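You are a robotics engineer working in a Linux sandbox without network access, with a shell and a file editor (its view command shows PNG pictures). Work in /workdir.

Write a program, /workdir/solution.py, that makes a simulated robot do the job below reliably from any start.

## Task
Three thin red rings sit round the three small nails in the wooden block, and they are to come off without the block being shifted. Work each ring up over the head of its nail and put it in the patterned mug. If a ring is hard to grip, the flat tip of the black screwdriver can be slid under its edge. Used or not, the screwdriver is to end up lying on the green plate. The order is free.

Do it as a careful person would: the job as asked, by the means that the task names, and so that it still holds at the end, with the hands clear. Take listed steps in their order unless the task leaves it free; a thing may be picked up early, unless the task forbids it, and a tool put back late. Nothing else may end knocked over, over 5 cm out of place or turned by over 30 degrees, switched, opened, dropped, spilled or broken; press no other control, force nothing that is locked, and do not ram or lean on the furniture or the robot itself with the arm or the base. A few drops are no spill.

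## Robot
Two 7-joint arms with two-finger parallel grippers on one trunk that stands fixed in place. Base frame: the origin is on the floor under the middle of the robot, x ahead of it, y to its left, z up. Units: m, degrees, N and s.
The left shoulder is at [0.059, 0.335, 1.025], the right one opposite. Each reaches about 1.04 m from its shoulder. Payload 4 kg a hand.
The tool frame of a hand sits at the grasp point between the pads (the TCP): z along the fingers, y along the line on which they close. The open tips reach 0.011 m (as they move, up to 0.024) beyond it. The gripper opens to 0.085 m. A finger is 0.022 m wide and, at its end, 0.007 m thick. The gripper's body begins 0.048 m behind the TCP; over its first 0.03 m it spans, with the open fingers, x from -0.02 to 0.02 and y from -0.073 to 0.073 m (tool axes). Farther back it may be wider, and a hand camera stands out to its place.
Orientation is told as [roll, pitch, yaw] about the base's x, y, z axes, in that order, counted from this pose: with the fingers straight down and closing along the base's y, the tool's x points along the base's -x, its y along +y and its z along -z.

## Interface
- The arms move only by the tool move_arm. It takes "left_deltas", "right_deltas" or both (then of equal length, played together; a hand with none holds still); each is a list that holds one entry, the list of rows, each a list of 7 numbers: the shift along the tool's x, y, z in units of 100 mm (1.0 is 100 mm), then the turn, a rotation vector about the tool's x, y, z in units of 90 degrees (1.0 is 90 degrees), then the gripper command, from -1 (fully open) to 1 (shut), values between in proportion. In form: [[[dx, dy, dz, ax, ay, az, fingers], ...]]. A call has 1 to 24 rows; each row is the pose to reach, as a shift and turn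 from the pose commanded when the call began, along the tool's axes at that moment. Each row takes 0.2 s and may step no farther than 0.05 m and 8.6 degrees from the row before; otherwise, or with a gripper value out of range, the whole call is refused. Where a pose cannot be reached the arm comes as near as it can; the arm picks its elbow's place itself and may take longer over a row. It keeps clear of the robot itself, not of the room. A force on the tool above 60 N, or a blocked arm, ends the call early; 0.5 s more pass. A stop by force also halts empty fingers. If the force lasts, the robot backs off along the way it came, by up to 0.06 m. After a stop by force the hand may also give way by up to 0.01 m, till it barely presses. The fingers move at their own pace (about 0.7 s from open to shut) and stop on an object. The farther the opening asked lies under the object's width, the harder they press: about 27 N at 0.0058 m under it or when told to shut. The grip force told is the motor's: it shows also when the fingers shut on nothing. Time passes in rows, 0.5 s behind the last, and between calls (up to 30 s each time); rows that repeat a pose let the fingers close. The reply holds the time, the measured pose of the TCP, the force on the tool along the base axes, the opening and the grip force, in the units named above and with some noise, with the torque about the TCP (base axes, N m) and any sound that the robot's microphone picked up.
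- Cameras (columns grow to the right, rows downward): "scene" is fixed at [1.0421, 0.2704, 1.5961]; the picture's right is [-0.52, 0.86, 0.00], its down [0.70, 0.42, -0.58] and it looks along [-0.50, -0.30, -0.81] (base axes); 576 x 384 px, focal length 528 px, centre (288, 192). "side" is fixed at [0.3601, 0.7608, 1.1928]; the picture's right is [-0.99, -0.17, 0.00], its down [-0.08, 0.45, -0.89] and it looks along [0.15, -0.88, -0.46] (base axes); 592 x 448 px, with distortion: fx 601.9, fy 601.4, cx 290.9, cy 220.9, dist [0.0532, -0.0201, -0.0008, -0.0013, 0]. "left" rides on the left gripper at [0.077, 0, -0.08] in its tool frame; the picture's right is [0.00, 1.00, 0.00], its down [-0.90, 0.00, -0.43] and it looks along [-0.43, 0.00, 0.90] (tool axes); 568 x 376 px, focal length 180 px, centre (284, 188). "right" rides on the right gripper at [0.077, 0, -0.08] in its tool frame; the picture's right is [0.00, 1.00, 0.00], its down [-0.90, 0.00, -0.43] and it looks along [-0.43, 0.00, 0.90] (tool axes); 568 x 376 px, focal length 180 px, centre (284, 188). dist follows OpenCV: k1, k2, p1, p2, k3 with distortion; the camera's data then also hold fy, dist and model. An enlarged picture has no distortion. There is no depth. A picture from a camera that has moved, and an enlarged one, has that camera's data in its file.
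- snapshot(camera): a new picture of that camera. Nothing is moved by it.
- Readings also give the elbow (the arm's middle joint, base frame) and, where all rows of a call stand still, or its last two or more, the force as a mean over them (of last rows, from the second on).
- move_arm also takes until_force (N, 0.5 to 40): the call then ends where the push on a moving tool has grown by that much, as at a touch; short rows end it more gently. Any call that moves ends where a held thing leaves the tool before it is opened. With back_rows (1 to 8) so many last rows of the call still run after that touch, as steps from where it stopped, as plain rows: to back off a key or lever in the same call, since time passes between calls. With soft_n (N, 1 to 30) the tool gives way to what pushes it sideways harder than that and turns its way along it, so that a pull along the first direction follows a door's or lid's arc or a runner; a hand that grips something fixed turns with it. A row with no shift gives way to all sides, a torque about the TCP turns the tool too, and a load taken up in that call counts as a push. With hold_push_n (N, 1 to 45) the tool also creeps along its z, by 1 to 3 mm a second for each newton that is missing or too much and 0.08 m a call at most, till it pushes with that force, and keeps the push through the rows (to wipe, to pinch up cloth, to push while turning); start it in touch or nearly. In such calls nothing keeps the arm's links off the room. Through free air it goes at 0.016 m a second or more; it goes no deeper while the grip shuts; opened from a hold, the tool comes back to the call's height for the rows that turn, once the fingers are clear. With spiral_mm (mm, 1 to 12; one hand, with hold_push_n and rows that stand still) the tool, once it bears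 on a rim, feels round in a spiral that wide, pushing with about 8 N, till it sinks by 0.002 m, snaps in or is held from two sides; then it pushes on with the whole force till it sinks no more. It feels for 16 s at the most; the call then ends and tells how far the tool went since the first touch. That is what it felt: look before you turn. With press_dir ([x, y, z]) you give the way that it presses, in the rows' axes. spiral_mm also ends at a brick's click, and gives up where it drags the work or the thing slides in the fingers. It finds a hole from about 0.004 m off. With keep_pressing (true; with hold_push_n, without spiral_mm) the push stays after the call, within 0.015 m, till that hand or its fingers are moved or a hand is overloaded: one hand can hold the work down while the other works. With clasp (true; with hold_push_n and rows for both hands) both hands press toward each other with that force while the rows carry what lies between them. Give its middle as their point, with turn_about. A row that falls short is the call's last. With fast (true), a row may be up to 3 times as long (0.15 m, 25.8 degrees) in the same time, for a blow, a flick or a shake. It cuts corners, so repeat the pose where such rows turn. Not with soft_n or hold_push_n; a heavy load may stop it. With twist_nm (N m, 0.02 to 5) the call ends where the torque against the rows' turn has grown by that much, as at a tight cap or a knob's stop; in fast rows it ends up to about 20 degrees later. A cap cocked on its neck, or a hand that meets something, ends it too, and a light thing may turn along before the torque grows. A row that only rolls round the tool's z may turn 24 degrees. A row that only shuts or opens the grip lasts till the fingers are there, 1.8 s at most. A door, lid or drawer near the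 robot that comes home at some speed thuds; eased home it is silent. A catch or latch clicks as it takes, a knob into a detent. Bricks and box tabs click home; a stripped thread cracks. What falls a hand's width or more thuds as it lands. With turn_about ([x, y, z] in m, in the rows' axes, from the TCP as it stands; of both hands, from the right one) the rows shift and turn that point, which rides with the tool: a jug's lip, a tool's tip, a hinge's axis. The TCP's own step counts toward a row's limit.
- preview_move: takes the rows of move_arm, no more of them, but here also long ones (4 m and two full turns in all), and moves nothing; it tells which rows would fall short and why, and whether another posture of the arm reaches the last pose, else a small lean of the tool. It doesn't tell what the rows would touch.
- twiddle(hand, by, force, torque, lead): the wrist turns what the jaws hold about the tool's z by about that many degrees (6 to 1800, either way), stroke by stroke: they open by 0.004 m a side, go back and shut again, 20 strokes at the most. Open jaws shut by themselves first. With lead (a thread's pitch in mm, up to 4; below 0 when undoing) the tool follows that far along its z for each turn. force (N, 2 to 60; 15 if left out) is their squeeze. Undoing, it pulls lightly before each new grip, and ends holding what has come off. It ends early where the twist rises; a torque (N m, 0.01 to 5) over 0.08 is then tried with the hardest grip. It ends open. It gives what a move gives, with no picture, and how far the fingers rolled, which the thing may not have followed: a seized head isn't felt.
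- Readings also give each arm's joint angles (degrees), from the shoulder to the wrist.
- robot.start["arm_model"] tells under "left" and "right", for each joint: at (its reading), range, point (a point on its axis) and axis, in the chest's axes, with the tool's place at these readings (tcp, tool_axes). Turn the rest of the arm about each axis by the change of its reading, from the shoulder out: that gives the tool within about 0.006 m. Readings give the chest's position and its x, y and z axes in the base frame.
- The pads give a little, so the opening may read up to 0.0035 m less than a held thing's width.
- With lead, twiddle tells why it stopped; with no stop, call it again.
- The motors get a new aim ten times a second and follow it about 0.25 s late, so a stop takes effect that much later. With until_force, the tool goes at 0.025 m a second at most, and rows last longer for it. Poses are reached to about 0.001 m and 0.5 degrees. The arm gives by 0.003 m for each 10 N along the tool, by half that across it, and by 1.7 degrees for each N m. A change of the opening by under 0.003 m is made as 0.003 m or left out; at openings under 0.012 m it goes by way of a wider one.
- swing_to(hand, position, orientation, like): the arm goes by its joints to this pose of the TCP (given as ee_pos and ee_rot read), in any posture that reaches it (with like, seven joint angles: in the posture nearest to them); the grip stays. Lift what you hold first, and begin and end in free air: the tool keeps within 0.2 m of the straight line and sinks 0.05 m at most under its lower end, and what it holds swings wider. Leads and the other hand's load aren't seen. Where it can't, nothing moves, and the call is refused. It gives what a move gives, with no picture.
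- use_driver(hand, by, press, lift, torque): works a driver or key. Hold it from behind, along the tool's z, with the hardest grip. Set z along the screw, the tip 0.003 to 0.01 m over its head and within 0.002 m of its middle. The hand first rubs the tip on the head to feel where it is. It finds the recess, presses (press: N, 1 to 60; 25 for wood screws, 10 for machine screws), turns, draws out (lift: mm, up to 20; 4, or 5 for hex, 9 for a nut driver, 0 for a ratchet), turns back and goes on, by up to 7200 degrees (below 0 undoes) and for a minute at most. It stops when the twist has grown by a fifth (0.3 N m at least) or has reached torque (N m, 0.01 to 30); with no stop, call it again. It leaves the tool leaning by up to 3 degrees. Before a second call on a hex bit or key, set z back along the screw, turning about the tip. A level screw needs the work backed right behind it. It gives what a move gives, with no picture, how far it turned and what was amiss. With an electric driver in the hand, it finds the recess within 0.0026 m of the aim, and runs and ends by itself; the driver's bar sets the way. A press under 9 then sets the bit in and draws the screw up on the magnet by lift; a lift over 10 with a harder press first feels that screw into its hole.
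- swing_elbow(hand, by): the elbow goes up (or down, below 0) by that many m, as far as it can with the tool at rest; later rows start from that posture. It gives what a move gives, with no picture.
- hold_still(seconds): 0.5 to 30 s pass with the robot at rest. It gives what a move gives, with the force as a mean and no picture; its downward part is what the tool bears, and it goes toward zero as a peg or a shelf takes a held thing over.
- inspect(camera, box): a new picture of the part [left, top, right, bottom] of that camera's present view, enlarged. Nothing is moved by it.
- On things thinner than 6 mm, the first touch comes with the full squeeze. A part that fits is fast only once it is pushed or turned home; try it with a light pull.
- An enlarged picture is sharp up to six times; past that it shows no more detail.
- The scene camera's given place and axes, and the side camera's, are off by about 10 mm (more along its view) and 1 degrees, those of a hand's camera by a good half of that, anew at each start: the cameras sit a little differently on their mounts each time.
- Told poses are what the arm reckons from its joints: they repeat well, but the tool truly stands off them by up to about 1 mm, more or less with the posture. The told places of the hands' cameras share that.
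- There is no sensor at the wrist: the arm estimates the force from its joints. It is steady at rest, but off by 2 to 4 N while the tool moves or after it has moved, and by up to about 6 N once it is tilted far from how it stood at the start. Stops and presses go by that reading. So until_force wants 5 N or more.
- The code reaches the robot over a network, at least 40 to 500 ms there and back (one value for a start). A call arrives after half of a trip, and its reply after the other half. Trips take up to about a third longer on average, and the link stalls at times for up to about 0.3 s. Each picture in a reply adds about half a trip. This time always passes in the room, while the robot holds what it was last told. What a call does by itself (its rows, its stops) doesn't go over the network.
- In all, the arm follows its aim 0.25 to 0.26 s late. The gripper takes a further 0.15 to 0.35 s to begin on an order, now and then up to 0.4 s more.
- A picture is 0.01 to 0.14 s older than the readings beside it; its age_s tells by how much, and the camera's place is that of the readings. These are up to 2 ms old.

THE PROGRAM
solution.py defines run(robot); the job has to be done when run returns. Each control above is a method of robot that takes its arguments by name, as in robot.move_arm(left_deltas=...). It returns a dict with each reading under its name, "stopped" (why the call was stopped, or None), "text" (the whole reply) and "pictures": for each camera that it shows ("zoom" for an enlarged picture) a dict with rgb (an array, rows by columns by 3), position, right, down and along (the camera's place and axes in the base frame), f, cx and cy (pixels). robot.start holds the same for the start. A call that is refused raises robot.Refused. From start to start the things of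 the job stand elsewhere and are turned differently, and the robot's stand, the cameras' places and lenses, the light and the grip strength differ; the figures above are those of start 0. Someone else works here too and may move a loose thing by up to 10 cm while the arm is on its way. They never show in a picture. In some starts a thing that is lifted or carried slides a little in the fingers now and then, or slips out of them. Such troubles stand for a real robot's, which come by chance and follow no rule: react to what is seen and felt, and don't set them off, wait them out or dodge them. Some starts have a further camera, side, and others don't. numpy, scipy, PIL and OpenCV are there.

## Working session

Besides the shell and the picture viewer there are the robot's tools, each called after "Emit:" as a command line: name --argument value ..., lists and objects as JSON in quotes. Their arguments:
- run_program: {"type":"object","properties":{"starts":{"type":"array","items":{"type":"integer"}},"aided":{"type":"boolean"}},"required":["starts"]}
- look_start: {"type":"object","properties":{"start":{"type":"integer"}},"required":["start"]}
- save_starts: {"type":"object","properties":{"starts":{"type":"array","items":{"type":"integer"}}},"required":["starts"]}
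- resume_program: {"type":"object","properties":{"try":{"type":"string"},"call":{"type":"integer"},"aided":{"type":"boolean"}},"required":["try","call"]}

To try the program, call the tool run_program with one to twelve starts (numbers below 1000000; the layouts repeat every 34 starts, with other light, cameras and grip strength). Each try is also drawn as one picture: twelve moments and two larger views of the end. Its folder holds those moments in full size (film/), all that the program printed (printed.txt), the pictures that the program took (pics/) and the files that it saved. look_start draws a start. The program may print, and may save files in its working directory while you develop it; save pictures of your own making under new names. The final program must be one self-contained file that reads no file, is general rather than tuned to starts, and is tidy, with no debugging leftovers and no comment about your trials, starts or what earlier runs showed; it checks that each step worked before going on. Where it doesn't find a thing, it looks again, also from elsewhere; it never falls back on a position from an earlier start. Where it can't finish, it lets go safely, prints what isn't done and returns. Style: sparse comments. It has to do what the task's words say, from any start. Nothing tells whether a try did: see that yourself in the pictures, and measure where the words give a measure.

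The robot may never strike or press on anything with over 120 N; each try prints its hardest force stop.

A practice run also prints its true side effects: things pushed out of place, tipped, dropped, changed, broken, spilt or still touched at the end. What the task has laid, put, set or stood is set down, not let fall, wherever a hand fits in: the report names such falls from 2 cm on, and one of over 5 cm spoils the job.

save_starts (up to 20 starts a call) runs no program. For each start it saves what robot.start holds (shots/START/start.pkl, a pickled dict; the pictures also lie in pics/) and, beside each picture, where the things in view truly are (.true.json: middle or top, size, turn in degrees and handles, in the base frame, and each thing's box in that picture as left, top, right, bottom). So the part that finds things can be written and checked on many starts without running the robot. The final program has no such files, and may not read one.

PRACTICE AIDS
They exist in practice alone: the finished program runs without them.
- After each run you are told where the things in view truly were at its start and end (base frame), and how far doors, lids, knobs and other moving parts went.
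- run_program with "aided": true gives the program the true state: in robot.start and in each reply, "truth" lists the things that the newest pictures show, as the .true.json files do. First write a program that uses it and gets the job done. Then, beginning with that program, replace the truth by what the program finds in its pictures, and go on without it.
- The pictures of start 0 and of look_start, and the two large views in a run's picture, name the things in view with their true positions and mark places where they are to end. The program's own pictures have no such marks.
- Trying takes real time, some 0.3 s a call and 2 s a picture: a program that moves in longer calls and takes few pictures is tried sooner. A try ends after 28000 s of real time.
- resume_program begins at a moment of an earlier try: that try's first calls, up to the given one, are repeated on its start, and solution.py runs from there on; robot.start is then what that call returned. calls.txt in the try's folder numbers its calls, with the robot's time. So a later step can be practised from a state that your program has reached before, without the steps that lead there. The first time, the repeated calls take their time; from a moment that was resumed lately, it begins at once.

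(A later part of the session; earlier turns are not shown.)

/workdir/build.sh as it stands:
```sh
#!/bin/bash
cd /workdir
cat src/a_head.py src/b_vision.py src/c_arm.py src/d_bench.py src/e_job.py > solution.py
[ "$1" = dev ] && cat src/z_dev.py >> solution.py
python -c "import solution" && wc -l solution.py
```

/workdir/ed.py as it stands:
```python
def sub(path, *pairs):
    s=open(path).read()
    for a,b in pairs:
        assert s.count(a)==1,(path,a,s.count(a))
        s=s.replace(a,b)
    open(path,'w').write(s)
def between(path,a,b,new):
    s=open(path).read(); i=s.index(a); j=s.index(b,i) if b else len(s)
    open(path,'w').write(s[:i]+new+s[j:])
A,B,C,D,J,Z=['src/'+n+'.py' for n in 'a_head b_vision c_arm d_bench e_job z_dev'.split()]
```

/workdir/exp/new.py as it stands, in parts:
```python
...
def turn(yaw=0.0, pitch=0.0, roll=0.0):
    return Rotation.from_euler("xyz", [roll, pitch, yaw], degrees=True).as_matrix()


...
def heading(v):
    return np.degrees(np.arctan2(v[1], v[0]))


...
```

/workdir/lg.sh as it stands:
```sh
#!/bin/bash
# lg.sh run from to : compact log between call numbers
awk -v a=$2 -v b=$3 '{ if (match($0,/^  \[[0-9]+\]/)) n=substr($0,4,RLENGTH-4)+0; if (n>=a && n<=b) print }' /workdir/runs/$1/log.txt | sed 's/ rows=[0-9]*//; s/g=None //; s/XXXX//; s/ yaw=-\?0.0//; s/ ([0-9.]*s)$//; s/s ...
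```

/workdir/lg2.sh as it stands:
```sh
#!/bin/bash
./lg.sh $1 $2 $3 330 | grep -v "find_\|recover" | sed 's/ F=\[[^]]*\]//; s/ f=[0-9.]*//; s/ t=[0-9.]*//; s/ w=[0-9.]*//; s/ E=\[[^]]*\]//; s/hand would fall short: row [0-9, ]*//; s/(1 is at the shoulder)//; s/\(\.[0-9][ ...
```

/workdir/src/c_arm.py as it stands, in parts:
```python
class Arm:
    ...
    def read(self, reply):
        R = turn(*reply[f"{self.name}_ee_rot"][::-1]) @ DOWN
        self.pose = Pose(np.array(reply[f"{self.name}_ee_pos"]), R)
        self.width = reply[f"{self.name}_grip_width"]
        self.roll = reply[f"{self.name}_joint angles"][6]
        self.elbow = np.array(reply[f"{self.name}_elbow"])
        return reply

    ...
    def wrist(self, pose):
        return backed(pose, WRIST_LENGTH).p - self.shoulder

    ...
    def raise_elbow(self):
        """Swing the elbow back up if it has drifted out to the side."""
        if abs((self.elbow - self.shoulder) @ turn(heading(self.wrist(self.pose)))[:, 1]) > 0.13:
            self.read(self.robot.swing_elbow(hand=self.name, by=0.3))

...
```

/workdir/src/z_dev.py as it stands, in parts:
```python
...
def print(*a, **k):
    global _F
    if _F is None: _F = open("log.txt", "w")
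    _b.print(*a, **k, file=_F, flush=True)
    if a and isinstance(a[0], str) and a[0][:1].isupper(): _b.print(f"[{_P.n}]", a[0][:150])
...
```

```bash
cd /workdir && ./lg2.sh 036_start1058 0 62 200 | head -90; ./lg2.sh 036_start1058 180 240 250 | head -60
```

```text
  rest_plan: [0.393 0.333 1.042 ] stance [60.  0.  0.]
  [5] l p=[0.393,0.332,1.041] r=[-0.1,-0.2,60.0] j7=121.9 J=[12.0,4.2,13.7,103.1,-0.9,72.7]
calibrate []
  vantage: [ 0.396 -0.320  0.927 ] stance [40.  0.  0.]
  [7] r p=[0.396,-0.319,0.926] r=[0.0,0.2,40.0] j7=-132.8 J=[24.2,13.4,27.3,117.0,-7.7,51.4]
  vantage: [ 0.373 -0.358  0.858] stance [40.  8. 16.]
  [12] r p=[0.373,-0.359,0.859] r=[7.4,-16.6,38.9] j7=-87.2 J=[-21.5,18.4,2.2,130.9,-34.4,34.7]
  vantage: [ 0.330 -0.313  0.858] stance [100.   8.   0.]
  [15] r p=[0.330,-0.313,0.858] r=[-7.9,1.6,100.0] j7=-85.4 J=[5.0,10.1,1.0,140.5,1.5,21.4]
  vantage: [ 0.308 -0.342  0.858] stance [-180.    0.   -8.]
  [18] r p=[0.308,-0.342,0.858] r=[7.8,-0.1,179.7] j7=-24.2 J=[-3.4,12.9,-11.5,136.6,18.9,33.4]
  mount 12 [2.6 8.5 3.9] [-0.08  0.04 -0.  ] rings [[0.358,-0.429,0.749],[0.359,-0.349,0.749],[0.36,-0.269,0.749]] miss 0.22
  mount 12 [2.6 8.4 3.9] [-0.08  0.03 -0.  ] rings [[0.359,-0.429,0.749],[0.359,-0.349,0.749],[0.36,-0.269,0.749]] miss 0.23
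locate ['screwdriver']
  vantage: [ 0.217  -0.305  0.928] stance [-180.    0.    0.]
  [21] r p=[0.217,-0.305,0.927] r=[0.0,0.3,-179.8] j7=-2.7 J=[-7.7,-11.7,-12.9,140.7,-3.3,50.5]
pick_driver []
  [27] r p=[0.217,-0.305,0.927] r=[0.0,-0.1,-179.9] j7=-2.6 J=[-7.7,-11.4,-12.8,140.6,-3.3,50.7]
  driver_plan: [ 0.249  -0.316  0.685] stance [-102.    9.   39.]
  [29] r p=[0.223,-0.431,0.825] r=[0.2,40.3,-102.4] j7=142.7 J=[-92.9,41.5,-34.1,129.7,-5.9,45.6]
  driver_plan: [ 0.249 -0.316  0.687] stance [-101.   11.   39.]
  [33] r p=[0.217,-0.427,0.825] r=[3.8,39.6,-100.0] j7=146.0 J=[-96.3,41.0,-35.4,132.3,-6.0,42.9]
MOVED flat screwdriver [0.241,-0.368,0.673] -102.0 -> [0.251,-0.455,0.673] -101.0
  [34] r g=8 p=[0.236,-0.357,0.738] r=[3.7,39.6,-100.1] j7=143.0 J=[-84.1,59.4,-31.2,142.2,-4.5,12.4]
  [35] r g=8 p=[0.248,-0.320,0.693] r=[3.9,40.1,-100.0] j7=142.0 J=[-77.6,71.7,-29.6,143.8,-3.6,-2.6]
  [36] r g=6 p=[0.248,-0.316,0.685] r=[3.9,40.1,-99.9] j7=142.0 J=[-76.8,73.8,-29.1,143.8,-3.2,-4.7]
  [37] r p=[0.248,-0.316,0.685] r=[4.4,39.9,-99.6] j7=142.2 J=[-77.1,73.9,-29.0,144.2,-2.8,-5.5]
Setback: the handle is not between the fingers.
  [38] swing_elbow 0.300 p=[0.248,-0.316,0.685] r=[4.4,39.9,-99.6] j7=59.2 J=[-52.5,66.9,1.4,145.0,82.3,-32.6] None time: 51.0
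  [39] r p=[0.248,-0.316,0.686] r=[4.4,39.9,-99.6] j7=59.2 J=[-52.5,66.9,1.3,145.0,82.3,-32.5]
  [40] r p=[0.214,-0.429,0.825] r=[4.5,39.8,-99.6] j7=9.3 J=[-55.5,36.0,21.4,133.7,142.5,-57.1]
locate ['screwdriver']
  vantage: [ 0.294 -0.320  0.928] stance [-20.   0.   0.]
  [42] r p=[0.294,-0.320,0.928] r=[-0.2,0.0,-19.9] j7=34.3 J=[78.7,35.5,112.8,132.9,144.7,-66.9]
  [43] swing_elbow 0.300 p=[0.295,-0.319,0.928] r=[0.1,0.2,-19.9] j7=-4.2 J=[98.8,8.4,107.6,132.9,169.5,-50.3] None time: 63.3
pick_driver []
  [49] r p=[0.295,-0.32,0.928] r=[0.0,0.2,-19.9] j7=-4.2 J=[98.8,8.4,107.6,132.9,169.5,-50.3]
  driver_plan: [ 0.253 -0.410  0.690] stance [-99.  14.  28.]
  [51] r p=[0.217,-0.484,0.824] r=[10.3,30.0,-95.9] j7=-20.0 J=[79.9,-34.2,150.3,132.2,171.9,-40.9]
  driver_plan: [ 0.257  -0.404  0.690] stance [-100.   15.   33.]
  [56] r p=[0.216,-0.492,0.826] r=[11.3,34.2,-96.0] j7=-19.0 J=[78.1,-37.4,150.6,128.3,172.0,-46.0]
  [57] r g=8 p=[0.243,-0.432,0.732] r=[10.7,34.5,-96.3] j7=-11.4 J=[90.2,-53.5,157.0,137.1,163.3,-19.6]
  [58] r g=8 p=[0.256,-0.408,0.696] r=[10.7,34.5,-96.3] j7=-6.4 J=[93.1,-62.3,156.2,138.7,157.6,-8.8]
  [59] r g=6 p=[0.256,-0.403,0.690] r=[11.3,34.3,-96.4] j7=-5.7 J=[92.1,-64.5,155.2,139.6,157.4,-5.5]
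  [60] r p=[0.256,-0.403,0.690] r=[11.3,34.3,-96.4] j7=-5.7 J=[92.1,-64.4,155.2,139.6,157.4,-5.6]
  [61] driver_slide 0.026
Setback: the screwdriver is no longer where it was.
  [62] swing_elbow 0.300 p=[0.256,-0.403,0.690] r=[11.3,34.3,-96.4] j7=44.2 J=[106.8,-59.8,174.6,139.1,108.8,-21.7] None time: 89.7
  [180] preview 'right (row 8: joint 3,5 at its end ; short by 0.016 m and 6.0 degrees; another posture of the arm reaches the last pose)'
Setback: the right arm has no clear way.
set_down []
  [185] r g=5 p=[0.246,-0.421,0.689] r=[10.6,29.9,-96.2] j7=1.7 J=[93.0,-61.4,156.9,140.6,151.0,-3.6] STOP  11 : touch
  [186] r g=5 p=[0.246,-0.421,0.689] r=[10.6,29.9,-96.2] j7=1.8 J=[92.9,-61.5,157.0,140.6,150.9,-3.7] STOP  2 : touch
  [187] r p=[0.246,-0.421,0.689] r=[10.6,29.9,-96.2] j7=1.8 J=[92.9,-61.5,156.9,140.6,150.9,-3.7]
  [188] r p=[0.209,-0.495,0.825] r=[10.6,29.8,-96.3] j7=-5.8 J=[89.8,-31.4,167.1,130.4,162.1,-45.3]
search_rings []
  [189] preview 'right (row 13: joint 3,5 at its end ; short by 0.02 m and 8.0 degrees; another posture of the arm reaches the last pose)'
  vantage: [ 0.618 -0.527  0.928] stance [-120.   16.    0.]
  [206] r p=[0.619,-0.527,0.926] r=[13.4,7.9,-119.0] j7=-91.4 J=[152.6,-34.4,176.6,83.7,173.6,-48.0]
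pick_ring []
  [213] r p=[0.618,-0.527,0.926] r=[13.7,8.0,-118.9] j7=-91.2 J=[152.4,-34.2,176.5,84.1,173.5,-47.6]
  [214] preview 'right (row 8: joint 3,5 at its end ; short by 0.029 m and 4.0 degrees; another posture of the arm reaches the last pose)'
Setback: the right arm has no clear way.
  [226] r p=[0.618,-0.527,0.926] r=[13.7,8.0,-118.9] j7=-91.2 J=[152.4,-34.2,176.5,84.1,173.5,-47.6]
search_rings []
  [227] preview 'right (row 7: joint 3,5 at its end ; short by 0.019 m and 3.0 degrees; another posture of the arm reaches the last pose)'
```

```bash
cd /workdir && ./lg.sh 036_start1160 154 163 420; ./lg.sh 036_start1160 176 181 300; grep -n "" runs/036_start1160/calls.txt | sed -n 158,164p | cut -c1-600
```

```text
  [155] t=211.9 r p=[0.3594, -0.351, 0.8262] r=[0.3, -0.1, -39.1] F=[-1.5, 0.2, 0.9] w=0.036 f=0.0 j7=82.6 E=[0.2311, -0.5632, 1.331] J=[-51.8, 44.2, -70.8, 129.7, 58.6, 50.3]
  [156] t=215.0 swing_elbow 0.300 p=[0.3594, -0.351, 0.826] r=[0.4, 0.1, -39.1] j7=138.4 E=[0.215, -0.368, 1.4141] J=[-11.7, 22.3, -8.9, 130.8, 6.6, 27.2] None time: 215.0
  [157] find_ring s=0.015 -> [ 0.3605 -0.3493  0.7499] gr=-0.2 sup=0.85 ERR [0.5 0.7]
  ring_plan: [ 0.3605 -0.3493  0.7793] stance [-49.   0.   0.]
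  [159] t=216.7 r p=[0.3605, -0.3497, 0.8135] r=[-0.1, 0.2, -49.6] F=[-0.5, 1.4, 1.1] w=0.036 f=0.0 j7=129.1 E=[0.2301, -0.3599, 1.409] J=[-8.3, 24.3, -5.4, 131.2, 5.1, 24.8]
  [160] t=218.8 r g=8 p=[0.3607, -0.3489, 0.7798] r=[0.1, -0.2, -49.4] F=[-0.8, -1.3, 1.5] w=0.036 f=0.1 j7=127.3 E=[0.2671, -0.3599, 1.39] J=[-6.7, 29.9, -3.8, 133.3, 6.9, 16.7]
  [161] t=222.5 r g=5 p=[0.3603, -0.349, 0.7699] r=[0.0, 0.0, -49.4] F=[-0.4, -0.1, 2.0] w=0.036 f=0.1 j7=127.0 E=[0.2789, -0.36, 1.3831] J=[-6.5, 31.7, -3.5, 133.4, 7.4, 15.0] STOP  16 : the force on the tool passed its limit at 60 N (the readings are from after the stop)
Setback: the right arm stopped:  16 : the force on the tool passed its limit at 60 N (the readings are from after the stop); the commanded pose is now the measured one.
recover []
  [162] t=223.8 r p=[0.3604, -0.349, 0.7699] r=[0.0, -0.1, -49.4] F=[-0.5, 0.0, 1.1] w=0.036 f=0.2 j7=126.9 E=[0.2789, -0.36, 1.3831] J=[-6.5, 31.7, -3.5, 133.4, 7.4, 15.0]
  [163] t=225.1 r p=[0.3608, -0.3492, 0.8258] r=[0.0, -0.1, -49.4] F=[-0.4, 0.5, 0.5] w=0.036 f=0.1 j7=128.1 E=[0.216, -0.361, 1.414] J=[-9.4, 22.3, -7.1, 130.7, 6.1, 27.2]
search_rings []
  vantage: [ 0.381  -0.3896  0.9292] stance [-60.   0.   0.]
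  [177] t=235.5 r p=[0.3609, -0.3493, 0.8145] r=[-0.2, -0.2, -139.2] F=[-0.9, -0.5, 1.6] w=0.036 f=0.1 j7=54.1 E=[0.2318, -0.3261, 1.409] J=[3.3, 23.9, 9.3, 131.4, -8.9, 25.5]
  [178] t=237.8 r g=8 p=[0.3609, -0.3499, 0.7794] r=[-0.1, 0.4, -139.2] F=[-0.2, 1.5, 1.9] w=0.036 f=0.1 j7=56.5 E=[0.269, -0.336, 1.3899] J=[0.0, 29.7, 5.8, 133.5, -11.1, 16.9]
  [179] t=240.9 r g=5 p=[0.3614, -0.3499, 0.77] r=[0.2, 0.0, -139.2] F=[-1.2, 0.8, 2.2] w=0.036 f=0.1 j7=56.0 E=[0.2808, -0.3339, 1.3831] J=[0.5, 31.5, 5.8, 133.6, -11.1, 15.2] STOP  12 : touch
  [180] t=241.8 r p=[0.3615, -0.3499, 0.771] r=[0.2, 0.0, -139.2] F=[-0.9, 0.1, 2.1] w=0.036 f=0.1 j7=55.9 E=[0.279, -0.333, 1.3839] J=[0.6, 31.3, 5.9, 133.6, -11.1, 15.3]
  [181] t=243.5 r p=[0.3607, -0.3502, 0.771] r=[0.2, 0.0, -139.2] F=[-0.6, 1.2, 1.2] w=0.0245 f=18.4 j7=56.0 E=[0.2789, -0.3339, 1.384] J=[0.4, 31.3, 5.8, 133.7, -11.1, 15.2]
158:158 215.6 s preview_move
159:159 216.7 s move_arm
160:160 218.8 s move_arm
161:161 222.5 s move_arm
162:162 223.8 s move_arm
163:163 225.1 s move_arm
164:164 225.4 s preview_move
```

```bash
cd /workdir && for f in runs/0[23]*/log.txt; do a=$(grep -c "another posture" $f); b=$(grep -c "no clear way" $f); c=$(grep -c "passed its limit" $f); [ "$a$b$c" != 000 ] && echo $f $a $b $c; done; grep -h swing_elbow runs/036_start{1126,1024,1160}/log.txt | cut -c1-220; python - <<'E'
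import glob,re,collections
c=collections.Counter()
for f in sorted(glob.glob('runs/0[23]*/log.txt')):
    mode=None
    for l in open(f):
        if l[0].islower() and not l.startswith(' '): mode=l.split()[0]
        m=re.search(r'rows=(\d+) g=5 .* STOP\D*(\d+)',l)
        if m and mode=='pick_ring': c[int(m[2])]+=1
print(sorted(c.items()))
E
```

```text
runs/020_start106/log.txt 140 6 0
runs/022_start106/log.txt 18 0 0
runs/022_start71/log.txt 0 10 0
runs/023_start72/log.txt 168 14 0
runs/028_start92/log.txt 0 16 0
runs/029_start94/log.txt 204 17 0
runs/029_start96/log.txt 0 0 2
runs/034_start1024/log.txt 2 10 0
runs/034_start1058/log.txt 2 5 0
runs/035_start1058/log.txt 0 10 0
runs/035_start1126/log.txt 1 10 0
runs/036_start1058/log.txt 751 28 0
runs/036_start1160/log.txt 0 1 2
  [18] t=23.3 swing_elbow 0.300 p=[0.3333, -0.3309, 0.8505] r=[-10.8, -14.2, 101.5] j7=-45.9 E=[0.1459, -0.4321, 1.424] J=[-47.1, 19.0, -32.4, 138.5, -19.2, 23.4] None time: 23.3
  [71] t=97.0 swing_elbow 0.300 p=[0.4, -0.6829, 0.8254] r=[0.7, 44.3, 150.8] j7=2.9 E=[0.1681, -0.5631, 1.3581] J=[-63.9, 37.8, -7.7, 136.4, 26.3, -36.8] None time: 97.0
  [116] t=165.7 swing_elbow 0.300 p=[0.3593, -0.351, 0.8238] r=[-0.2, -0.1, -39.4] j7=116.0 E=[0.217, -0.4211, 1.404] J=[-28.1, 26.0, -31.1, 130.3, 27.4, 29.9] None time: 165.7
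  [34] t=45.8 swing_elbow 0.300 p=[0.2138, -0.4827, 0.8261] r=[0.0, 49.9, -103.6] j7=162.6 E=[0.0861, -0.629, 1.32] J=[-84.0, 45.7, -11.7, 116.6, -16.7, 63.8] None time: 45.8
  [52] t=85.2 swing_elbow 0.300 p=[0.3997, -0.6904, 0.8272] r=[0.4, 44.5, 150.2] j7=2.0 E=[0.1641, -0.565, 1.3578] J=[-65.0, 37.7, -8.0, 135.4, 27.3, -35.9] None time: 85.2
  [97] t=151.2 swing_elbow 0.300 p=[0.361, -0.3489, 0.8249] r=[-0.1, -0.2, -40.4] j7=127.0 E=[0.2171, -0.386, 1.4111] J=[-17.6, 23.5, -17.8, 130.4, 15.6, 27.9] None time: 151.2
  [34] t=43.2 swing_elbow 0.300 p=[0.2232, -0.456, 0.8255] r=[0.1, 44.8, -101.8] j7=161.3 E=[0.1001, -0.6031, 1.3431] J=[-80.5, 41.2, -13.1, 123.3, -18.0, 56.2] None time: 43.2
  [43] t=60.8 swing_elbow 0.300 p=[0.2524, -0.3178, 0.6853] r=[0.0, 44.9, -102.1] j7=167.5 E=[0.1509, -0.7221, 1.149] J=[-76.0, 73.2, -26.4, 138.2, -29.2, 6.9] None time: 60.8
  [66] t=84.4 swing_elbow 0.300 p=[0.2176, -0.4843, 0.8262] r=[14.7, 34.0, -94.6] j7=166.2 E=[0.0171, -0.5781, 1.3619] J=[-98.5, 37.2, -27.2, 129.3, -14.6, 43.7] None time: 84.4
  [76] t=99.5 swing_elbow 0.300 p=[0.267, -0.3954, 0.6921] r=[14.6, 34.1, -95.0] j7=151.1 E=[0.0729, -0.7168, 1.1899] J=[-87.1, 67.3, -30.7, 139.8, -2.7, 0.9] None time: 99.5
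  [101] t=146.3 swing_elbow 0.300 p=[0.3998, -0.6843, 0.8339] r=[0.1, 35.0, 150.1] j7=-7.6 E=[0.1513, -0.535, 1.381] J=[-64.7, 32.4, -12.7, 128.7, 32.2, -14.6] None time: 146.3
  [156] t=215.0 swing_elbow 0.300 p=[0.3594, -0.351, 0.826] r=[0.4, 0.1, -39.1] j7=138.4 E=[0.215, -0.368, 1.4141] J=[-11.7, 22.3, -8.9, 130.8, 6.6, 27.2] None time: 215.0
  [263] t=352.9 swing_elbow 0.300 p=[0.4437, -0.6645, 0.9294] r=[-0.1, 0.2, 40.2] j7=-84.6 E=[0.2759, -0.432, 1.3711] J=[-23.9, 34.3, 28.5, 84.6, -17.0, 65.4] None time: 352.9
[(9, 1), (10, 16), (11, 37), (12, 49), (13, 48), (14, 33), (15, 19), (16, 12), (17, 9), (19, 1)]
```

```bash
cd /workdir && grep -B6 -A3 "passed its limit" runs/029_start96/log.txt | cut -c1-260 | head -20; grep -l "passed its limit" runs/*/log.txt runs/*/printed.txt | head -20; grep -h "g=5" runs/03[56]*/log.txt | grep "0\.7[67]" | sed 's/ E=.*STOP/ STOP/' | cut -c1-170 | head -30
```

```text
  [247] find_cocked_ring s=0.015 -> [0.4765 0.1051 0.7495] yaw=152.6 gr=0.0 sup=0.00 ERR [-1.5  3.1] (0.0s)
  ring_plan: [0.4765 0.1051 0.7789] stance [133.   0.   0.] (0.1s)
  [249] t=301.6 l rows=4 g=None p=[0.4758, 0.1041, 0.8253] r=[-0.2, 0.0, 132.6] F=[0.8, 0.4, 1.3] w=0.0361 f=0.0 j7=11.2
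  ring_plan: [0.4765 0.1051 0.7789] stance [133.   0.   0.] (0.1s)
  [251] t=302.6 l rows=1 g=None p=[0.4768, 0.106, 0.8133] r=[0.3, -0.1, 132.5] F=[0.7, 0.4, 0.6] w=0.0361 f=0.1 j7=11.7
  [252] t=304.6 l rows=7 g=8 p=[0.4767, 0.105, 0.7798] r=[-0.2, -0.1, 132.4] F=[1.2, 0.4, 0.6] w=0.0361 f=0.0 j7=10.5
  [253] t=308.4 l rows=21 g=5 p=[0.4772, 0.1044, 0.7704] r=[0.0, 0.0, 132.4] F=[-0.1, -0.1, 1.4] w=0.0361 f=0.0 j7=10.5 STOP stopped in row 16 (left hand): the force on the tool passed its limit at 60 N (the readings are from after the stop)
Setback: the left arm stopped: stopped in row 16 (left hand): the force on the tool passed its limit at 60 N (the readings are from after the stop); the commanded pose is now the measured one.
recover []
  [254] t=309.6 l rows=3 g=None p=[0.4772, 0.1043, 0.7704] r=[0.0, 0.0, 132.4] F=[-0.2, 0.4, 1.1] w=0.0361 f=0.1 j7=10.5
  [255] t=310.8 l rows=3 g=None p=[0.4773, 0.105, 0.8258] r=[-0.1, 0.1, 132.4] F=[0.9, -0.5, 1.0] w=0.0361 f=0.0 j7=11.6
runs/011_start17/log.txt
runs/011_start33/log.txt
runs/018_start60/log.txt
runs/029_start96/log.txt
runs/036_start1160/log.txt
runs/011_start17/printed.txt
runs/011_start33/printed.txt
runs/018_start60/printed.txt
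runs/029_start96/printed.txt
runs/036_start1160/printed.txt
  [92] t=135.5 r rows=20 g=5 p=[0.3616, -0.43, 0.77] r=[-0.4, 0.0, 89.7] F=[1.1, 1.6, 2.1] w=0.0364 f=0.0 j7=50.7 STOP stopped in row 10 (right hand): touch
  [118] t=174.2 r rows=20 g=5 p=[0.3613, -0.3497, 0.7701] r=[-0.2, 0.1, 69.8] F=[2.1, 2.6, 1.9] w=0.036 f=0.0 j7=19.5 STOP stopped in row 11 (right hand): touch
  [144] t=213.7 r rows=21 g=5 p=[0.3616, -0.2688, 0.77] r=[-0.1, -0.1, 89.8] F=[0.3, 0.5, 1.6] w=0.036 f=0.0 j7=21.9 STOP stopped in row 12 (right hand): touch
  [155] t=125.0 r rows=20 g=5 p=[0.3592, -0.2696, 0.77] r=[0.1, 0.0, -20.2] F=[-0.2, 0.6, 0.5] w=0.0365 f=0.1 j7=117.4 STOP stopped in row 11 (right hand): touch
  [215] t=183.0 r rows=21 g=5 p=[0.3589, -0.4292, 0.7699] r=[0.1, 0.3, -60.2] F=[-2.1, 0.0, 1.2] w=0.0365 f=0.1 j7=107.9 STOP stopped in row 14 (right hand): touch
  [242] t=221.5 r rows=20 g=5 p=[0.3597, -0.3486, 0.7699] r=[-0.2, -0.1, -40.1] F=[0.7, 1.5, -1.3] w=0.0365 f=0.1 j7=104.7 STOP stopped in row 13 (right hand): touch
  [95] t=126.5 r rows=21 g=5 p=[0.3602, -0.4301, 0.7701] r=[-0.1, 0.0, 90.1] F=[-0.5, -0.5, 1.5] w=0.0357 f=0.5 j7=48.2 STOP stopped in row 13 (right hand): touch
  [121] t=161.9 r rows=20 g=5 p=[0.3604, -0.3507, 0.77] r=[-0.1, 0.0, 69.9] F=[-1.3, -0.9, 3.1] w=0.036 f=0.0 j7=16.3 STOP stopped in row 10 (right hand): touch
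  [147] t=197.1 r rows=20 g=5 p=[0.3604, -0.2698, 0.77] r=[-0.1, 0.0, 89.8] F=[-2.1, 0.8, 3.0] w=0.0363 f=0.2 j7=18.4 STOP stopped in row 11 (right hand): touch
  [145] t=141.2 r rows=20 g=5 p=[0.3597, -0.2688, 0.7702] r=[0.2, -0.2, -19.5] F=[-0.3, 0.5, 1.4] w=0.0364 f=0.2 j7=67.5 STOP stopped in row 12 (right hand): touch
  [210] t=214.2 r rows=20 g=5 p=[0.3604, -0.4297, 0.7699] r=[0.0, 0.0, -49.4] F=[-2.6, 0.8, 2.5] w=0.0364 f=0.0 j7=68.9 STOP stopped in row 13 (right hand): touch
  [236] t=257.3 r rows=21 g=5 p=[0.3602, -0.3491, 0.7699] r=[0.1, 0.0, -39.5] F=[-1.0, 1.6, 1.2] w=0.0364 f=0.1 j7=61.9 STOP stopped in row 14 (right hand): touch
  [75] t=115.5 r rows=20 g=5 p=[0.361, -0.4288, 0.7701] r=[0.2, -0.1, -170.4] F=[1.1, 1.7, 2.3] w=0.036 f=0.2 j7=-15.0 STOP stopped in row 12 (right hand): touch
  [102] t=158.3 r rows=21 g=5 p=[0.3607, -0.3491, 0.7701] r=[-0.1, -0.2, -40.4] F=[0.8, 0.9, 1.4] w=0.0356 f=0.0 j7=121.3 STOP stopped in row 12 (right hand): touch
  [128] t=199.2 r rows=20 g=5 p=[0.3604, -0.2696, 0.7699] r=[0.0, 0.0, -20.3] F=[0.9, 0.6, 1.0] w=0.036 f=0.1 j7=119.2 STOP stopped in row 10 (right hand): touch
  [94] t=128.3 r rows=20 g=5 p=[0.3601, -0.429, 0.7699] r=[0.1, 0.0, -169.7] F=[0.7, -0.8, 1.2] w=0.0364 f=0.1 j7=-16.1 STOP stopped in row 11 (right hand): touch
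  [121] t=172.8 r rows=20 g=5 p=[0.3596, -0.3498, 0.7699] r=[0.0, 0.1, -39.8] F=[-2.1, 1.6, -0.6] w=0.0361 f=0.1 j7=107.2 STOP stopped in row 10 (right hand): touch
  [147] t=214.1 r rows=21 g=5 p=[0.3592, -0.2687, 0.7699] r=[-0.1, 0.0, -19.8] F=[-1.0, 0.5, 1.2] w=0.0356 f=0.1 j7=105.6 STOP stopped in row 11 (right hand): touch
  [133] t=179.2 r rows=21 g=5 p=[0.3601, -0.43, 0.7698] r=[0.2, 0.1, -169.4] F=[-0.3, -0.8, 1.0] w=0.036 f=0.6 j7=-16.2 STOP stopped in row 14 (right hand): touch
  [161] t=222.5 r rows=21 g=5 p=[0.3603, -0.349, 0.7699] r=[0.0, 0.0, -49.4] F=[-0.4, -0.1, 2.0] w=0.036 f=0.1 j7=127.0 STOP stopped in row 16 (right hand): the force on 
  [179] t=240.9 r rows=21 g=5 p=[0.3614, -0.3499, 0.77] r=[0.2, 0.0, -139.2] F=[-1.2, 0.8, 2.2] w=0.036 f=0.1 j7=56.0 STOP stopped in row 12 (right hand): touch
  [203] t=270.6 r rows=20 g=5 p=[0.3601, -0.2705, 0.77] r=[0.1, -0.2, 130.9] F=[-1.8, -0.2, 2.0] w=0.036 f=0.0 j7=-21.3 STOP stopped in row 12 (right hand): touch
```

```bash
cd /workdir && ./lg.sh 036_start1058 43 88 200 | grep "find_driver\|slide\|MOVED"; ./lg.sh 036_start1160 38 100 200 | grep "find_driver\|slide\|MOVED\|Setback\|_plan\|preview" | cut -c1-220; grep -B1 swing_elbow runs/036_start1024/log.txt | grep -o "E=.*" | cut -c1-90
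```

```text
  [44] find_driver s=0.02 -> None
  [45] find_driver s=0.13 -> [ 0.258  -0.4015  0.6741] yaw=-101.0 gr=0.0 sup=0.63 ERR [-4.4 -5.4]
  [54] find_driver s=0.02 -> [ 0.262  -0.3935  0.6741] yaw=-102.5 gr=0.0 sup=0.73 ERR [-0.4  2.6]
  [61] driver_slide 0.0267
  [70] find_driver s=0.02 -> [ 0.258  -0.3965  0.6741] yaw=-100.0 gr=0.0 sup=0.69 ERR [-2.4 -0.6]
  [71] find_driver s=0.13 -> [ 0.259  -0.3945  0.6741] yaw=-100.5 gr=0.0 sup=0.67 ERR [-1.4  1.4]
  [80] find_driver s=0.02 -> [ 0.26   -0.3935  0.6741] yaw=-101.5 gr=0.0 sup=0.73 ERR [-0.4  2.4]
  [87] driver_slide 0.0228
MOVED t=51.4 flat screwdriver [0.241, -0.368, 0.673] -102.0 -> [0.26, -0.444, 0.673] -102.0
Setback: the handle is not between the fingers.
  [48] find_driver s=0.02 -> None
  [49] find_driver s=0.13 -> [ 0.2751 -0.3836  0.675 ] yaw=-103.5 gr=0.0 sup=0.73 ERR [2.6 1.7]
Setback: the right arm has no clear way.
  [58] find_driver s=0.02 -> [ 0.2731 -0.3866  0.675 ] yaw=-103.0 gr=0.0 sup=0.78 ERR [ 0.6 -1.3]
  driver_plan: [ 0.2667 -0.398   0.6925] stance [-99.  18.  32.]
  [68] find_driver s=0.02 -> [ 0.2731 -0.3846  0.675 ] yaw=-103.0 gr=0.0 sup=0.80 ERR [0.6 0.7]
  driver_plan: [ 0.2667 -0.396   0.6925] stance [-99.  18.  32.]
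  [75] driver_slide 0.0242
Setback: the screwdriver is no longer where it was.
  [81] find_driver s=0.02 -> [ 0.2741 -0.3856  0.675 ] yaw=-103.5 gr=0.0 sup=0.80 ERR [-0.4  1.2]
  driver_plan: [ 0.2676 -0.3969  0.6925] stance [-100.   18.   32.]
  [90] find_driver s=0.02 -> [ 0.2741 -0.3856  0.675 ] yaw=-104.5 gr=0.0 sup=0.80 ERR [-0.4  1.2]
  driver_plan: [ 0.2674 -0.3968  0.6925] stance [-101.   19.   31.]
  [97] driver_slide 0.0028
  plate_plan: [ 0.3986 -0.6856  0.7193] stance [150.  30. -17.]
E=[-0.0909, -0.6751, 1.213] J=[-112.3, 64.2, -58.3, 115.5, 17.8, 63.8]
E=[0.0861, -0.629, 1.32] J=[-84.0, 45.7, -11.7, 116.6, -16.7, 63.8] None time: 45.8
E=[-0.0349, -0.698, 1.2071] J=[-103.1, 65.2, -69.3, 134.2, -39.8, -44.4]
E=[0.1641, -0.565, 1.3578] J=[-65.0, 37.7, -8.0, 135.4, 27.3, -35.9] None time: 85.2
E=[0.2341, -0.552, 1.3371] J=[-50.1, 42.8, -68.6, 129.6, 57.6, 49.0]
E=[0.2171, -0.386, 1.4111] J=[-17.6, 23.5, -17.8, 130.4, 15.6, 27.9] None time: 151.2
```

```bash
cd /workdir && python - <<'E'
from ed import *
sub(C,('''        self.roll = reply[f"{self.name}_joint angles"][6]
''','''        self.bend, self.roll = reply[f"{self.name}_joint angles"][5:]
'''),
('''        """Swing the elbow back up if it has drifted out to the side."""
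        if abs((self.elbow - self.shoulder) @ turn(heading(self.wrist(self.pose)))[:, 1]) > 0.13:
''','''        """Swing the elbow back up if it has drifted out, but not with a straight wrist, which would flip over."""
        aside = (self.elbow - self.shoulder) @ turn(heading(self.wrist(self.pose)))[:, 1]
        if abs(aside) > 0.13 and abs(self.bend) > 30:
'''))
E
./build.sh dev
```

```text
1349 solution.py
```

Emit:
run_program --starts '[1058,1160,1194,1228]' --aided true

```text
start 1058: the program ran to its end; ended at 257 s after 196 calls; force stops 0; side effects: none; picture: runs/037_start1058/film.png
truly, at the start (base frame, m): hose washer middle [0.36, -0.27, 0.749], turned 180.0 degrees; mug middle [0.715, -0.492, 0.698], turned -20.0 degrees; hose washer middle [0.36, -0.35, 0.749], turned 180.0 degrees; hose washer middle [0.36, -0.43, 0.749], turned -135.0 degrees; flat screwdriver middle [0.241, -0.368, 0.673], turned -102.0 degrees; plate middle [0.367, -0.672, 0.669], turned -84.0 degrees; kettle plug middle [0.56, -0.801, 1.16], turned 180.0 degrees; first nail middle [0.36, -0.27, 0.761], slid to 0.0 (shut 0.0, open 0.022); kettle cord middle [0.638, -0.689, 0.787]; third nail middle [0.36, -0.43, 0.761], slid to 0.0 (shut 0.0, open 0.022); second nail middle [0.36, -0.35, 0.761], slid to 0.0 (shut 0.0, open 0.022); blocking with nails middle [0.36, -0.35, 0.702], turned 180.0 degrees; plywood board middle [0.58, -0.45, 0.649], turned 180.0 degrees; microwave time dial middle [0.473, 0.126, 0.597], turned to -0.0 degrees (shut 0.0, open 330.0); kettle lid middle [0.784, -0.296, 0.873], turned to -0.0 degrees (shut 0.0, open 82.0)
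truly, at the end (base frame, m): hose washer middle [0.36, -0.27, 0.749], turned 180.0 degrees; mug middle [0.715, -0.492, 0.698], turned -20.0 degrees; hose washer middle [0.36, -0.349, 0.749], turned -180.0 degrees; hose washer middle [0.36, -0.429, 0.749], turned -135.0 degrees; flat screwdriver middle [0.244, -0.331, 0.673], turned -98.0 degrees; plate middle [0.367, -0.672, 0.669], turned -84.0 degrees; blocking with nails middle [0.36, -0.35, 0.702], turned 180.0 degrees; first nail middle [0.36, -0.27, 0.761], slid to 0.0 (shut 0.0, open 0.022); second nail middle [0.36, -0.35, 0.761], slid to 0.0 (shut 0.0, open 0.022); third nail middle [0.36, -0.43, 0.761], slid to -0.0 (shut 0.0, open 0.022); soda cup middle [0.58, 0.525, 0.815], turned 180.0 degrees; takeout box middle [0.62, 0.31, 0.76], turned -90.0 degrees; plywood board middle [0.58, -0.45, 0.649], turned 180.0 degrees
truly, parts that move: first nail slides from 0 (shut) to 22 (open) mm: 0 at the start, 0 to 0 on the way, 0 at the end; third nail slides from 0 (shut) to 22 (open) mm: 0 at the start, 0 to 0 on the way, -0 at the end; second nail slides from 0 (shut) to 22 (open) mm: 0 at the start, 0 to 0 on the way, 0 at the end; microwave time dial turns from 0 (shut) to 330 (open) degrees: -0 at the start, -0 to -0 on the way, -0 at the end; kettle lid turns from 0 (shut) to 82 (open) degrees: -0 at the start, -0 to -0 on the way, -0 at the end; kettle switch turns from 0 (shut) to 14 (open) degrees: 0 at the start, 0 to 0 on the way, 0 at the end
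[35] MOVED t=42.6 flat screwdriver [0.241, -0.368, 0.673] -102.0 -> [0.236, -0.303, 0.673] -103.0
[40] MOVED t=51.9 flat screwdriver [0.236, -0.3, 0.673] -104.0 -> [0.253, -0.301, 0.673] -99.0
[40] Setback: the handle is not between the fingers.
[75] Setback: the hand did not settle over its goal.
[111] Setback: the right arm has no clear way.
[111] Setback: the right arm has no clear way.
[111] Setback: the right arm has no clear way.
[111] Setback: the right arm has no clear way.
[111] Setback: the right arm has no clear way.
[111] Setback: the right arm has no clear way.
[111] Setback: the right arm has no clear way.
[111] Setback: the right arm has no clear way.
[116] Setback: the right arm fell short.
[119] Setback: the right arm fell short.
[122] Setback: the right arm fell short.
[125] Setback: the right arm fell short.
[128] Setback: the right arm fell short.
[131] Setback: the right arm fell short.
[134] Setback: the right arm fell short.
[137] Setback: the right arm fell short.
[140] Setback: the right arm fell short.
[143] Setback: the right arm fell short.
[146] Setback: the right arm fell short.
[149] Setback: the right arm fell short.
[152] Setback: the right arm fell short.
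[155] Setback: the right arm fell short.
[158] Setback: the right arm fell short.
[161] Setback: the right arm fell short.
[164] Setback: the right arm fell short.
[167] Setback: the right arm fell short.
[170] Setback: the right arm fell short.
[173] Setback: the right arm fell short.
[176] Setback: the right arm fell short.
[179] Setback: the right arm fell short.
[182] Setback: the right arm fell short.
[185] Setback: the right arm fell short.
[188] Setback: the right arm fell short.
[191] Setback: the right arm fell short.
[194] Setback: the right arm fell short.
[196] Not done: only 0 of the three rings were put in the mug.
[196] Not done: the screwdriver is not known to lie on the plate.

start 1160: the program ran to its end; ended at 229 s after 157 calls; force stops 0; side effects: none; picture: runs/037_start1160/film.png
truly, at the start (base frame, m): hose washer middle [0.36, -0.27, 0.749], turned 180.0 degrees; mug middle [0.715, -0.492, 0.698], turned -20.0 degrees; hose washer middle [0.36, -0.35, 0.749], turned -180.0 degrees; hose washer middle [0.36, -0.43, 0.749], turned -135.0 degrees; flat screwdriver middle [0.241, -0.368, 0.673], turned -102.0 degrees; plate middle [0.367, -0.672, 0.669], turned -84.0 degrees; kettle cord middle [0.639, -0.689, 0.787]; third nail middle [0.36, -0.43, 0.761], slid to 0.0 (shut 0.0, open 0.022); kettle plug middle [0.56, -0.801, 1.16], turned 180.0 degrees; second nail middle [0.36, -0.35, 0.761], slid to 0.0 (shut 0.0, open 0.022); plywood board middle [0.58, -0.45, 0.649], turned 180.0 degrees; first nail middle [0.36, -0.27, 0.761], slid to 0.0 (shut 0.0, open 0.022); blocking with nails middle [0.36, -0.35, 0.702], turned -180.0 degrees; kettle lid middle [0.784, -0.296, 0.873], turned to -0.0 degrees (shut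 0.0, open 82.0); kettle middle [0.757, -0.305, 0.772], turned -160.0 degrees
truly, at the end (base frame, m): hose washer middle [0.701, -0.471, 0.67], turned 128.0 degrees; mug middle [0.715, -0.492, 0.698], turned -20.0 degrees; hose washer middle [0.702, -0.488, 0.669], turned 172.0 degrees; hose washer middle [0.701, -0.487, 0.666], turned -10.0 degrees; flat screwdriver middle [0.354, -0.665, 0.687], turned 149.0 degrees; plate middle [0.366, -0.672, 0.669], turned -84.0 degrees; second nail middle [0.36, -0.35, 0.761], slid to -0.0 (shut 0.0, open 0.022); first nail middle [0.36, -0.27, 0.761], slid to 0.0 (shut 0.0, open 0.022); third nail middle [0.36, -0.43, 0.761], slid to 0.0 (shut 0.0, open 0.022); blocking with nails middle [0.36, -0.35, 0.702], turned -180.0 degrees; soda cup middle [0.58, 0.525, 0.815], turned 180.0 degrees; takeout box middle [0.62, 0.31, 0.76], turned -90.0 degrees; kettle lid middle [0.784, -0.296, 0.873], turned to -0.0 degrees (shut 0.0, open 82.0)
truly, parts that move: third nail slides from 0 (shut) to 22 (open) mm: 0 at the start, 0 to 0 on the way, 0 at the end; second nail slides from 0 (shut) to 22 (open) mm: 0 at the start, 0 to 0 on the way, -0 at the end; first nail slides from 0 (shut) to 22 (open) mm: 0 at the start, 0 to 0 on the way, 0 at the end; kettle lid turns from 0 (shut) to 82 (open) degrees: -0 at the start, -0 to -0 on the way, -0 at the end; kettle switch turns from 0 (shut) to 14 (open) degrees: 0 at the start, 0 to 0 on the way, 0 at the end

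start 1194: the program ran to its end; ended at 208 s after 150 calls; force stops 0; side effects: none; picture: runs/037_start1194/film.png
truly, at the start (base frame, m): hose washer middle [0.36, -0.27, 0.749], turned 180.0 degrees; mug middle [0.715, -0.492, 0.698], turned -20.0 degrees; hose washer middle [0.36, -0.35, 0.749], turned 180.0 degrees; hose washer middle [0.36, -0.43, 0.749], turned -135.0 degrees; flat screwdriver middle [0.241, -0.368, 0.673], turned -102.0 degrees; plate middle [0.367, -0.672, 0.669], turned -84.0 degrees; kettle plug middle [0.56, -0.801, 1.16], turned 180.0 degrees; third nail middle [0.36, -0.43, 0.761], slid to 0.0 (shut 0.0, open 0.022); first nail middle [0.36, -0.27, 0.761], slid to 0.0 (shut 0.0, open 0.022); kettle cord middle [0.638, -0.689, 0.787]; second nail middle [0.36, -0.35, 0.761], slid to 0.0 (shut 0.0, open 0.022); blocking with nails middle [0.36, -0.35, 0.702], turned 180.0 degrees; plywood board middle [0.58, -0.45, 0.649], turned 180.0 degrees
truly, at the end (base frame, m): hose washer middle [0.7, -0.487, 0.673], turned 150.0 degrees; mug middle [0.715, -0.492, 0.698], turned -19.0 degrees; hose washer middle [0.7, -0.487, 0.669], turned 167.0 degrees; hose washer middle [0.701, -0.487, 0.666], turned -9.0 degrees; flat screwdriver middle [0.354, -0.666, 0.687], turned 151.0 degrees; plate middle [0.366, -0.673, 0.669], turned -85.0 degrees; second nail middle [0.36, -0.35, 0.761], slid to -0.0 (shut 0.0, open 0.022); first nail middle [0.36, -0.27, 0.761], slid to -0.0 (shut 0.0, open 0.022); third nail middle [0.36, -0.43, 0.761], slid to -0.0 (shut 0.0, open 0.022); blocking with nails middle [0.36, -0.35, 0.702], turned -180.0 degrees; soda cup middle [0.58, 0.525, 0.815], turned 180.0 degrees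; takeout box middle [0.62, 0.31, 0.76], turned -90.0 degrees; kettle lid middle [0.784, -0.296, 0.873], turned to -0.0 degrees (shut 0.0, open 82.0)
truly, parts that move: third nail slides from 0 (shut) to 22 (open) mm: 0 at the start, 0 to 0 on the way, -0 at the end; first nail slides from 0 (shut) to 22 (open) mm: 0 at the start, 0 to 0 on the way, -0 at the end; second nail slides from 0 (shut) to 22 (open) mm: 0 at the start, 0 to 0 on the way, -0 at the end; kettle lid turns from 0 (shut) to 82 (open) degrees: -0 at the start, -0 to -0 on the way, -0 at the end; kettle switch turns from 0 (shut) to 14 (open) degrees: 0 at the start, 0 to 0 on the way, 0 at the end

start 1228: the program ran to its end; ended at 203 s after 149 calls; force stops 0; side effects: none; picture: runs/037_start1228/film.png
truly, at the start (base frame, m): hose washer middle [0.36, -0.27, 0.749], turned 180.0 degrees; mug middle [0.715, -0.492, 0.698], turned -20.0 degrees; hose washer middle [0.36, -0.35, 0.749], turned -180.0 degrees; hose washer middle [0.36, -0.43, 0.749], turned -135.0 degrees; flat screwdriver middle [0.241, -0.368, 0.673], turned -102.0 degrees; plate middle [0.367, -0.672, 0.669], turned -84.0 degrees; third nail middle [0.36, -0.43, 0.761], slid to 0.0 (shut 0.0, open 0.022); second nail middle [0.36, -0.35, 0.761], slid to 0.0 (shut 0.0, open 0.022); blocking with nails middle [0.36, -0.35, 0.702], turned -180.0 degrees; first nail middle [0.36, -0.27, 0.761], slid to 0.0 (shut 0.0, open 0.022); kettle plug middle [0.56, -0.801, 1.16], turned 180.0 degrees; kettle cord middle [0.639, -0.689, 0.787]; plywood board middle [0.58, -0.45, 0.649], turned 180.0 degrees
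truly, at the end (base frame, m): hose washer middle [0.699, -0.486, 0.673], turned 144.0 degrees; mug middle [0.715, -0.493, 0.698], turned -20.0 degrees; hose washer middle [0.701, -0.487, 0.669], turned 167.0 degrees; hose washer middle [0.701, -0.489, 0.666], turned -13.0 degrees; flat screwdriver middle [0.353, -0.666, 0.687], turned 149.0 degrees; plate middle [0.366, -0.671, 0.669], turned -84.0 degrees; second nail middle [0.36, -0.35, 0.761], slid to 0.0 (shut 0.0, open 0.022); first nail middle [0.36, -0.27, 0.761], slid to 0.0 (shut 0.0, open 0.022); third nail middle [0.36, -0.43, 0.761], slid to -0.0 (shut 0.0, open 0.022); blocking with nails middle [0.36, -0.35, 0.702], turned -180.0 degrees; soda cup middle [0.58, 0.525, 0.815], turned 180.0 degrees; takeout box middle [0.62, 0.31, 0.76], turned -90.0 degrees; kettle lid middle [0.784, -0.296, 0.873], turned to -0.0 degrees (shut 0.0, open 82.0)
truly, parts that move: third nail slides from 0 (shut) to 22 (open) mm: 0 at the start, 0 to 0 on the way, -0 at the end; second nail slides from 0 (shut) to 22 (open) mm: 0 at the start, 0 to 0 on the way, 0 at the end; first nail slides from 0 (shut) to 22 (open) mm: 0 at the start, 0 to 0 on the way, 0 at the end; kettle lid turns from 0 (shut) to 82 (open) degrees: -0 at the start, -0 to -0 on the way, -0 at the end; kettle switch turns from 0 (shut) to 14 (open) degrees: 0 at the start, 0 to 0 on the way, 0 at the end
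```

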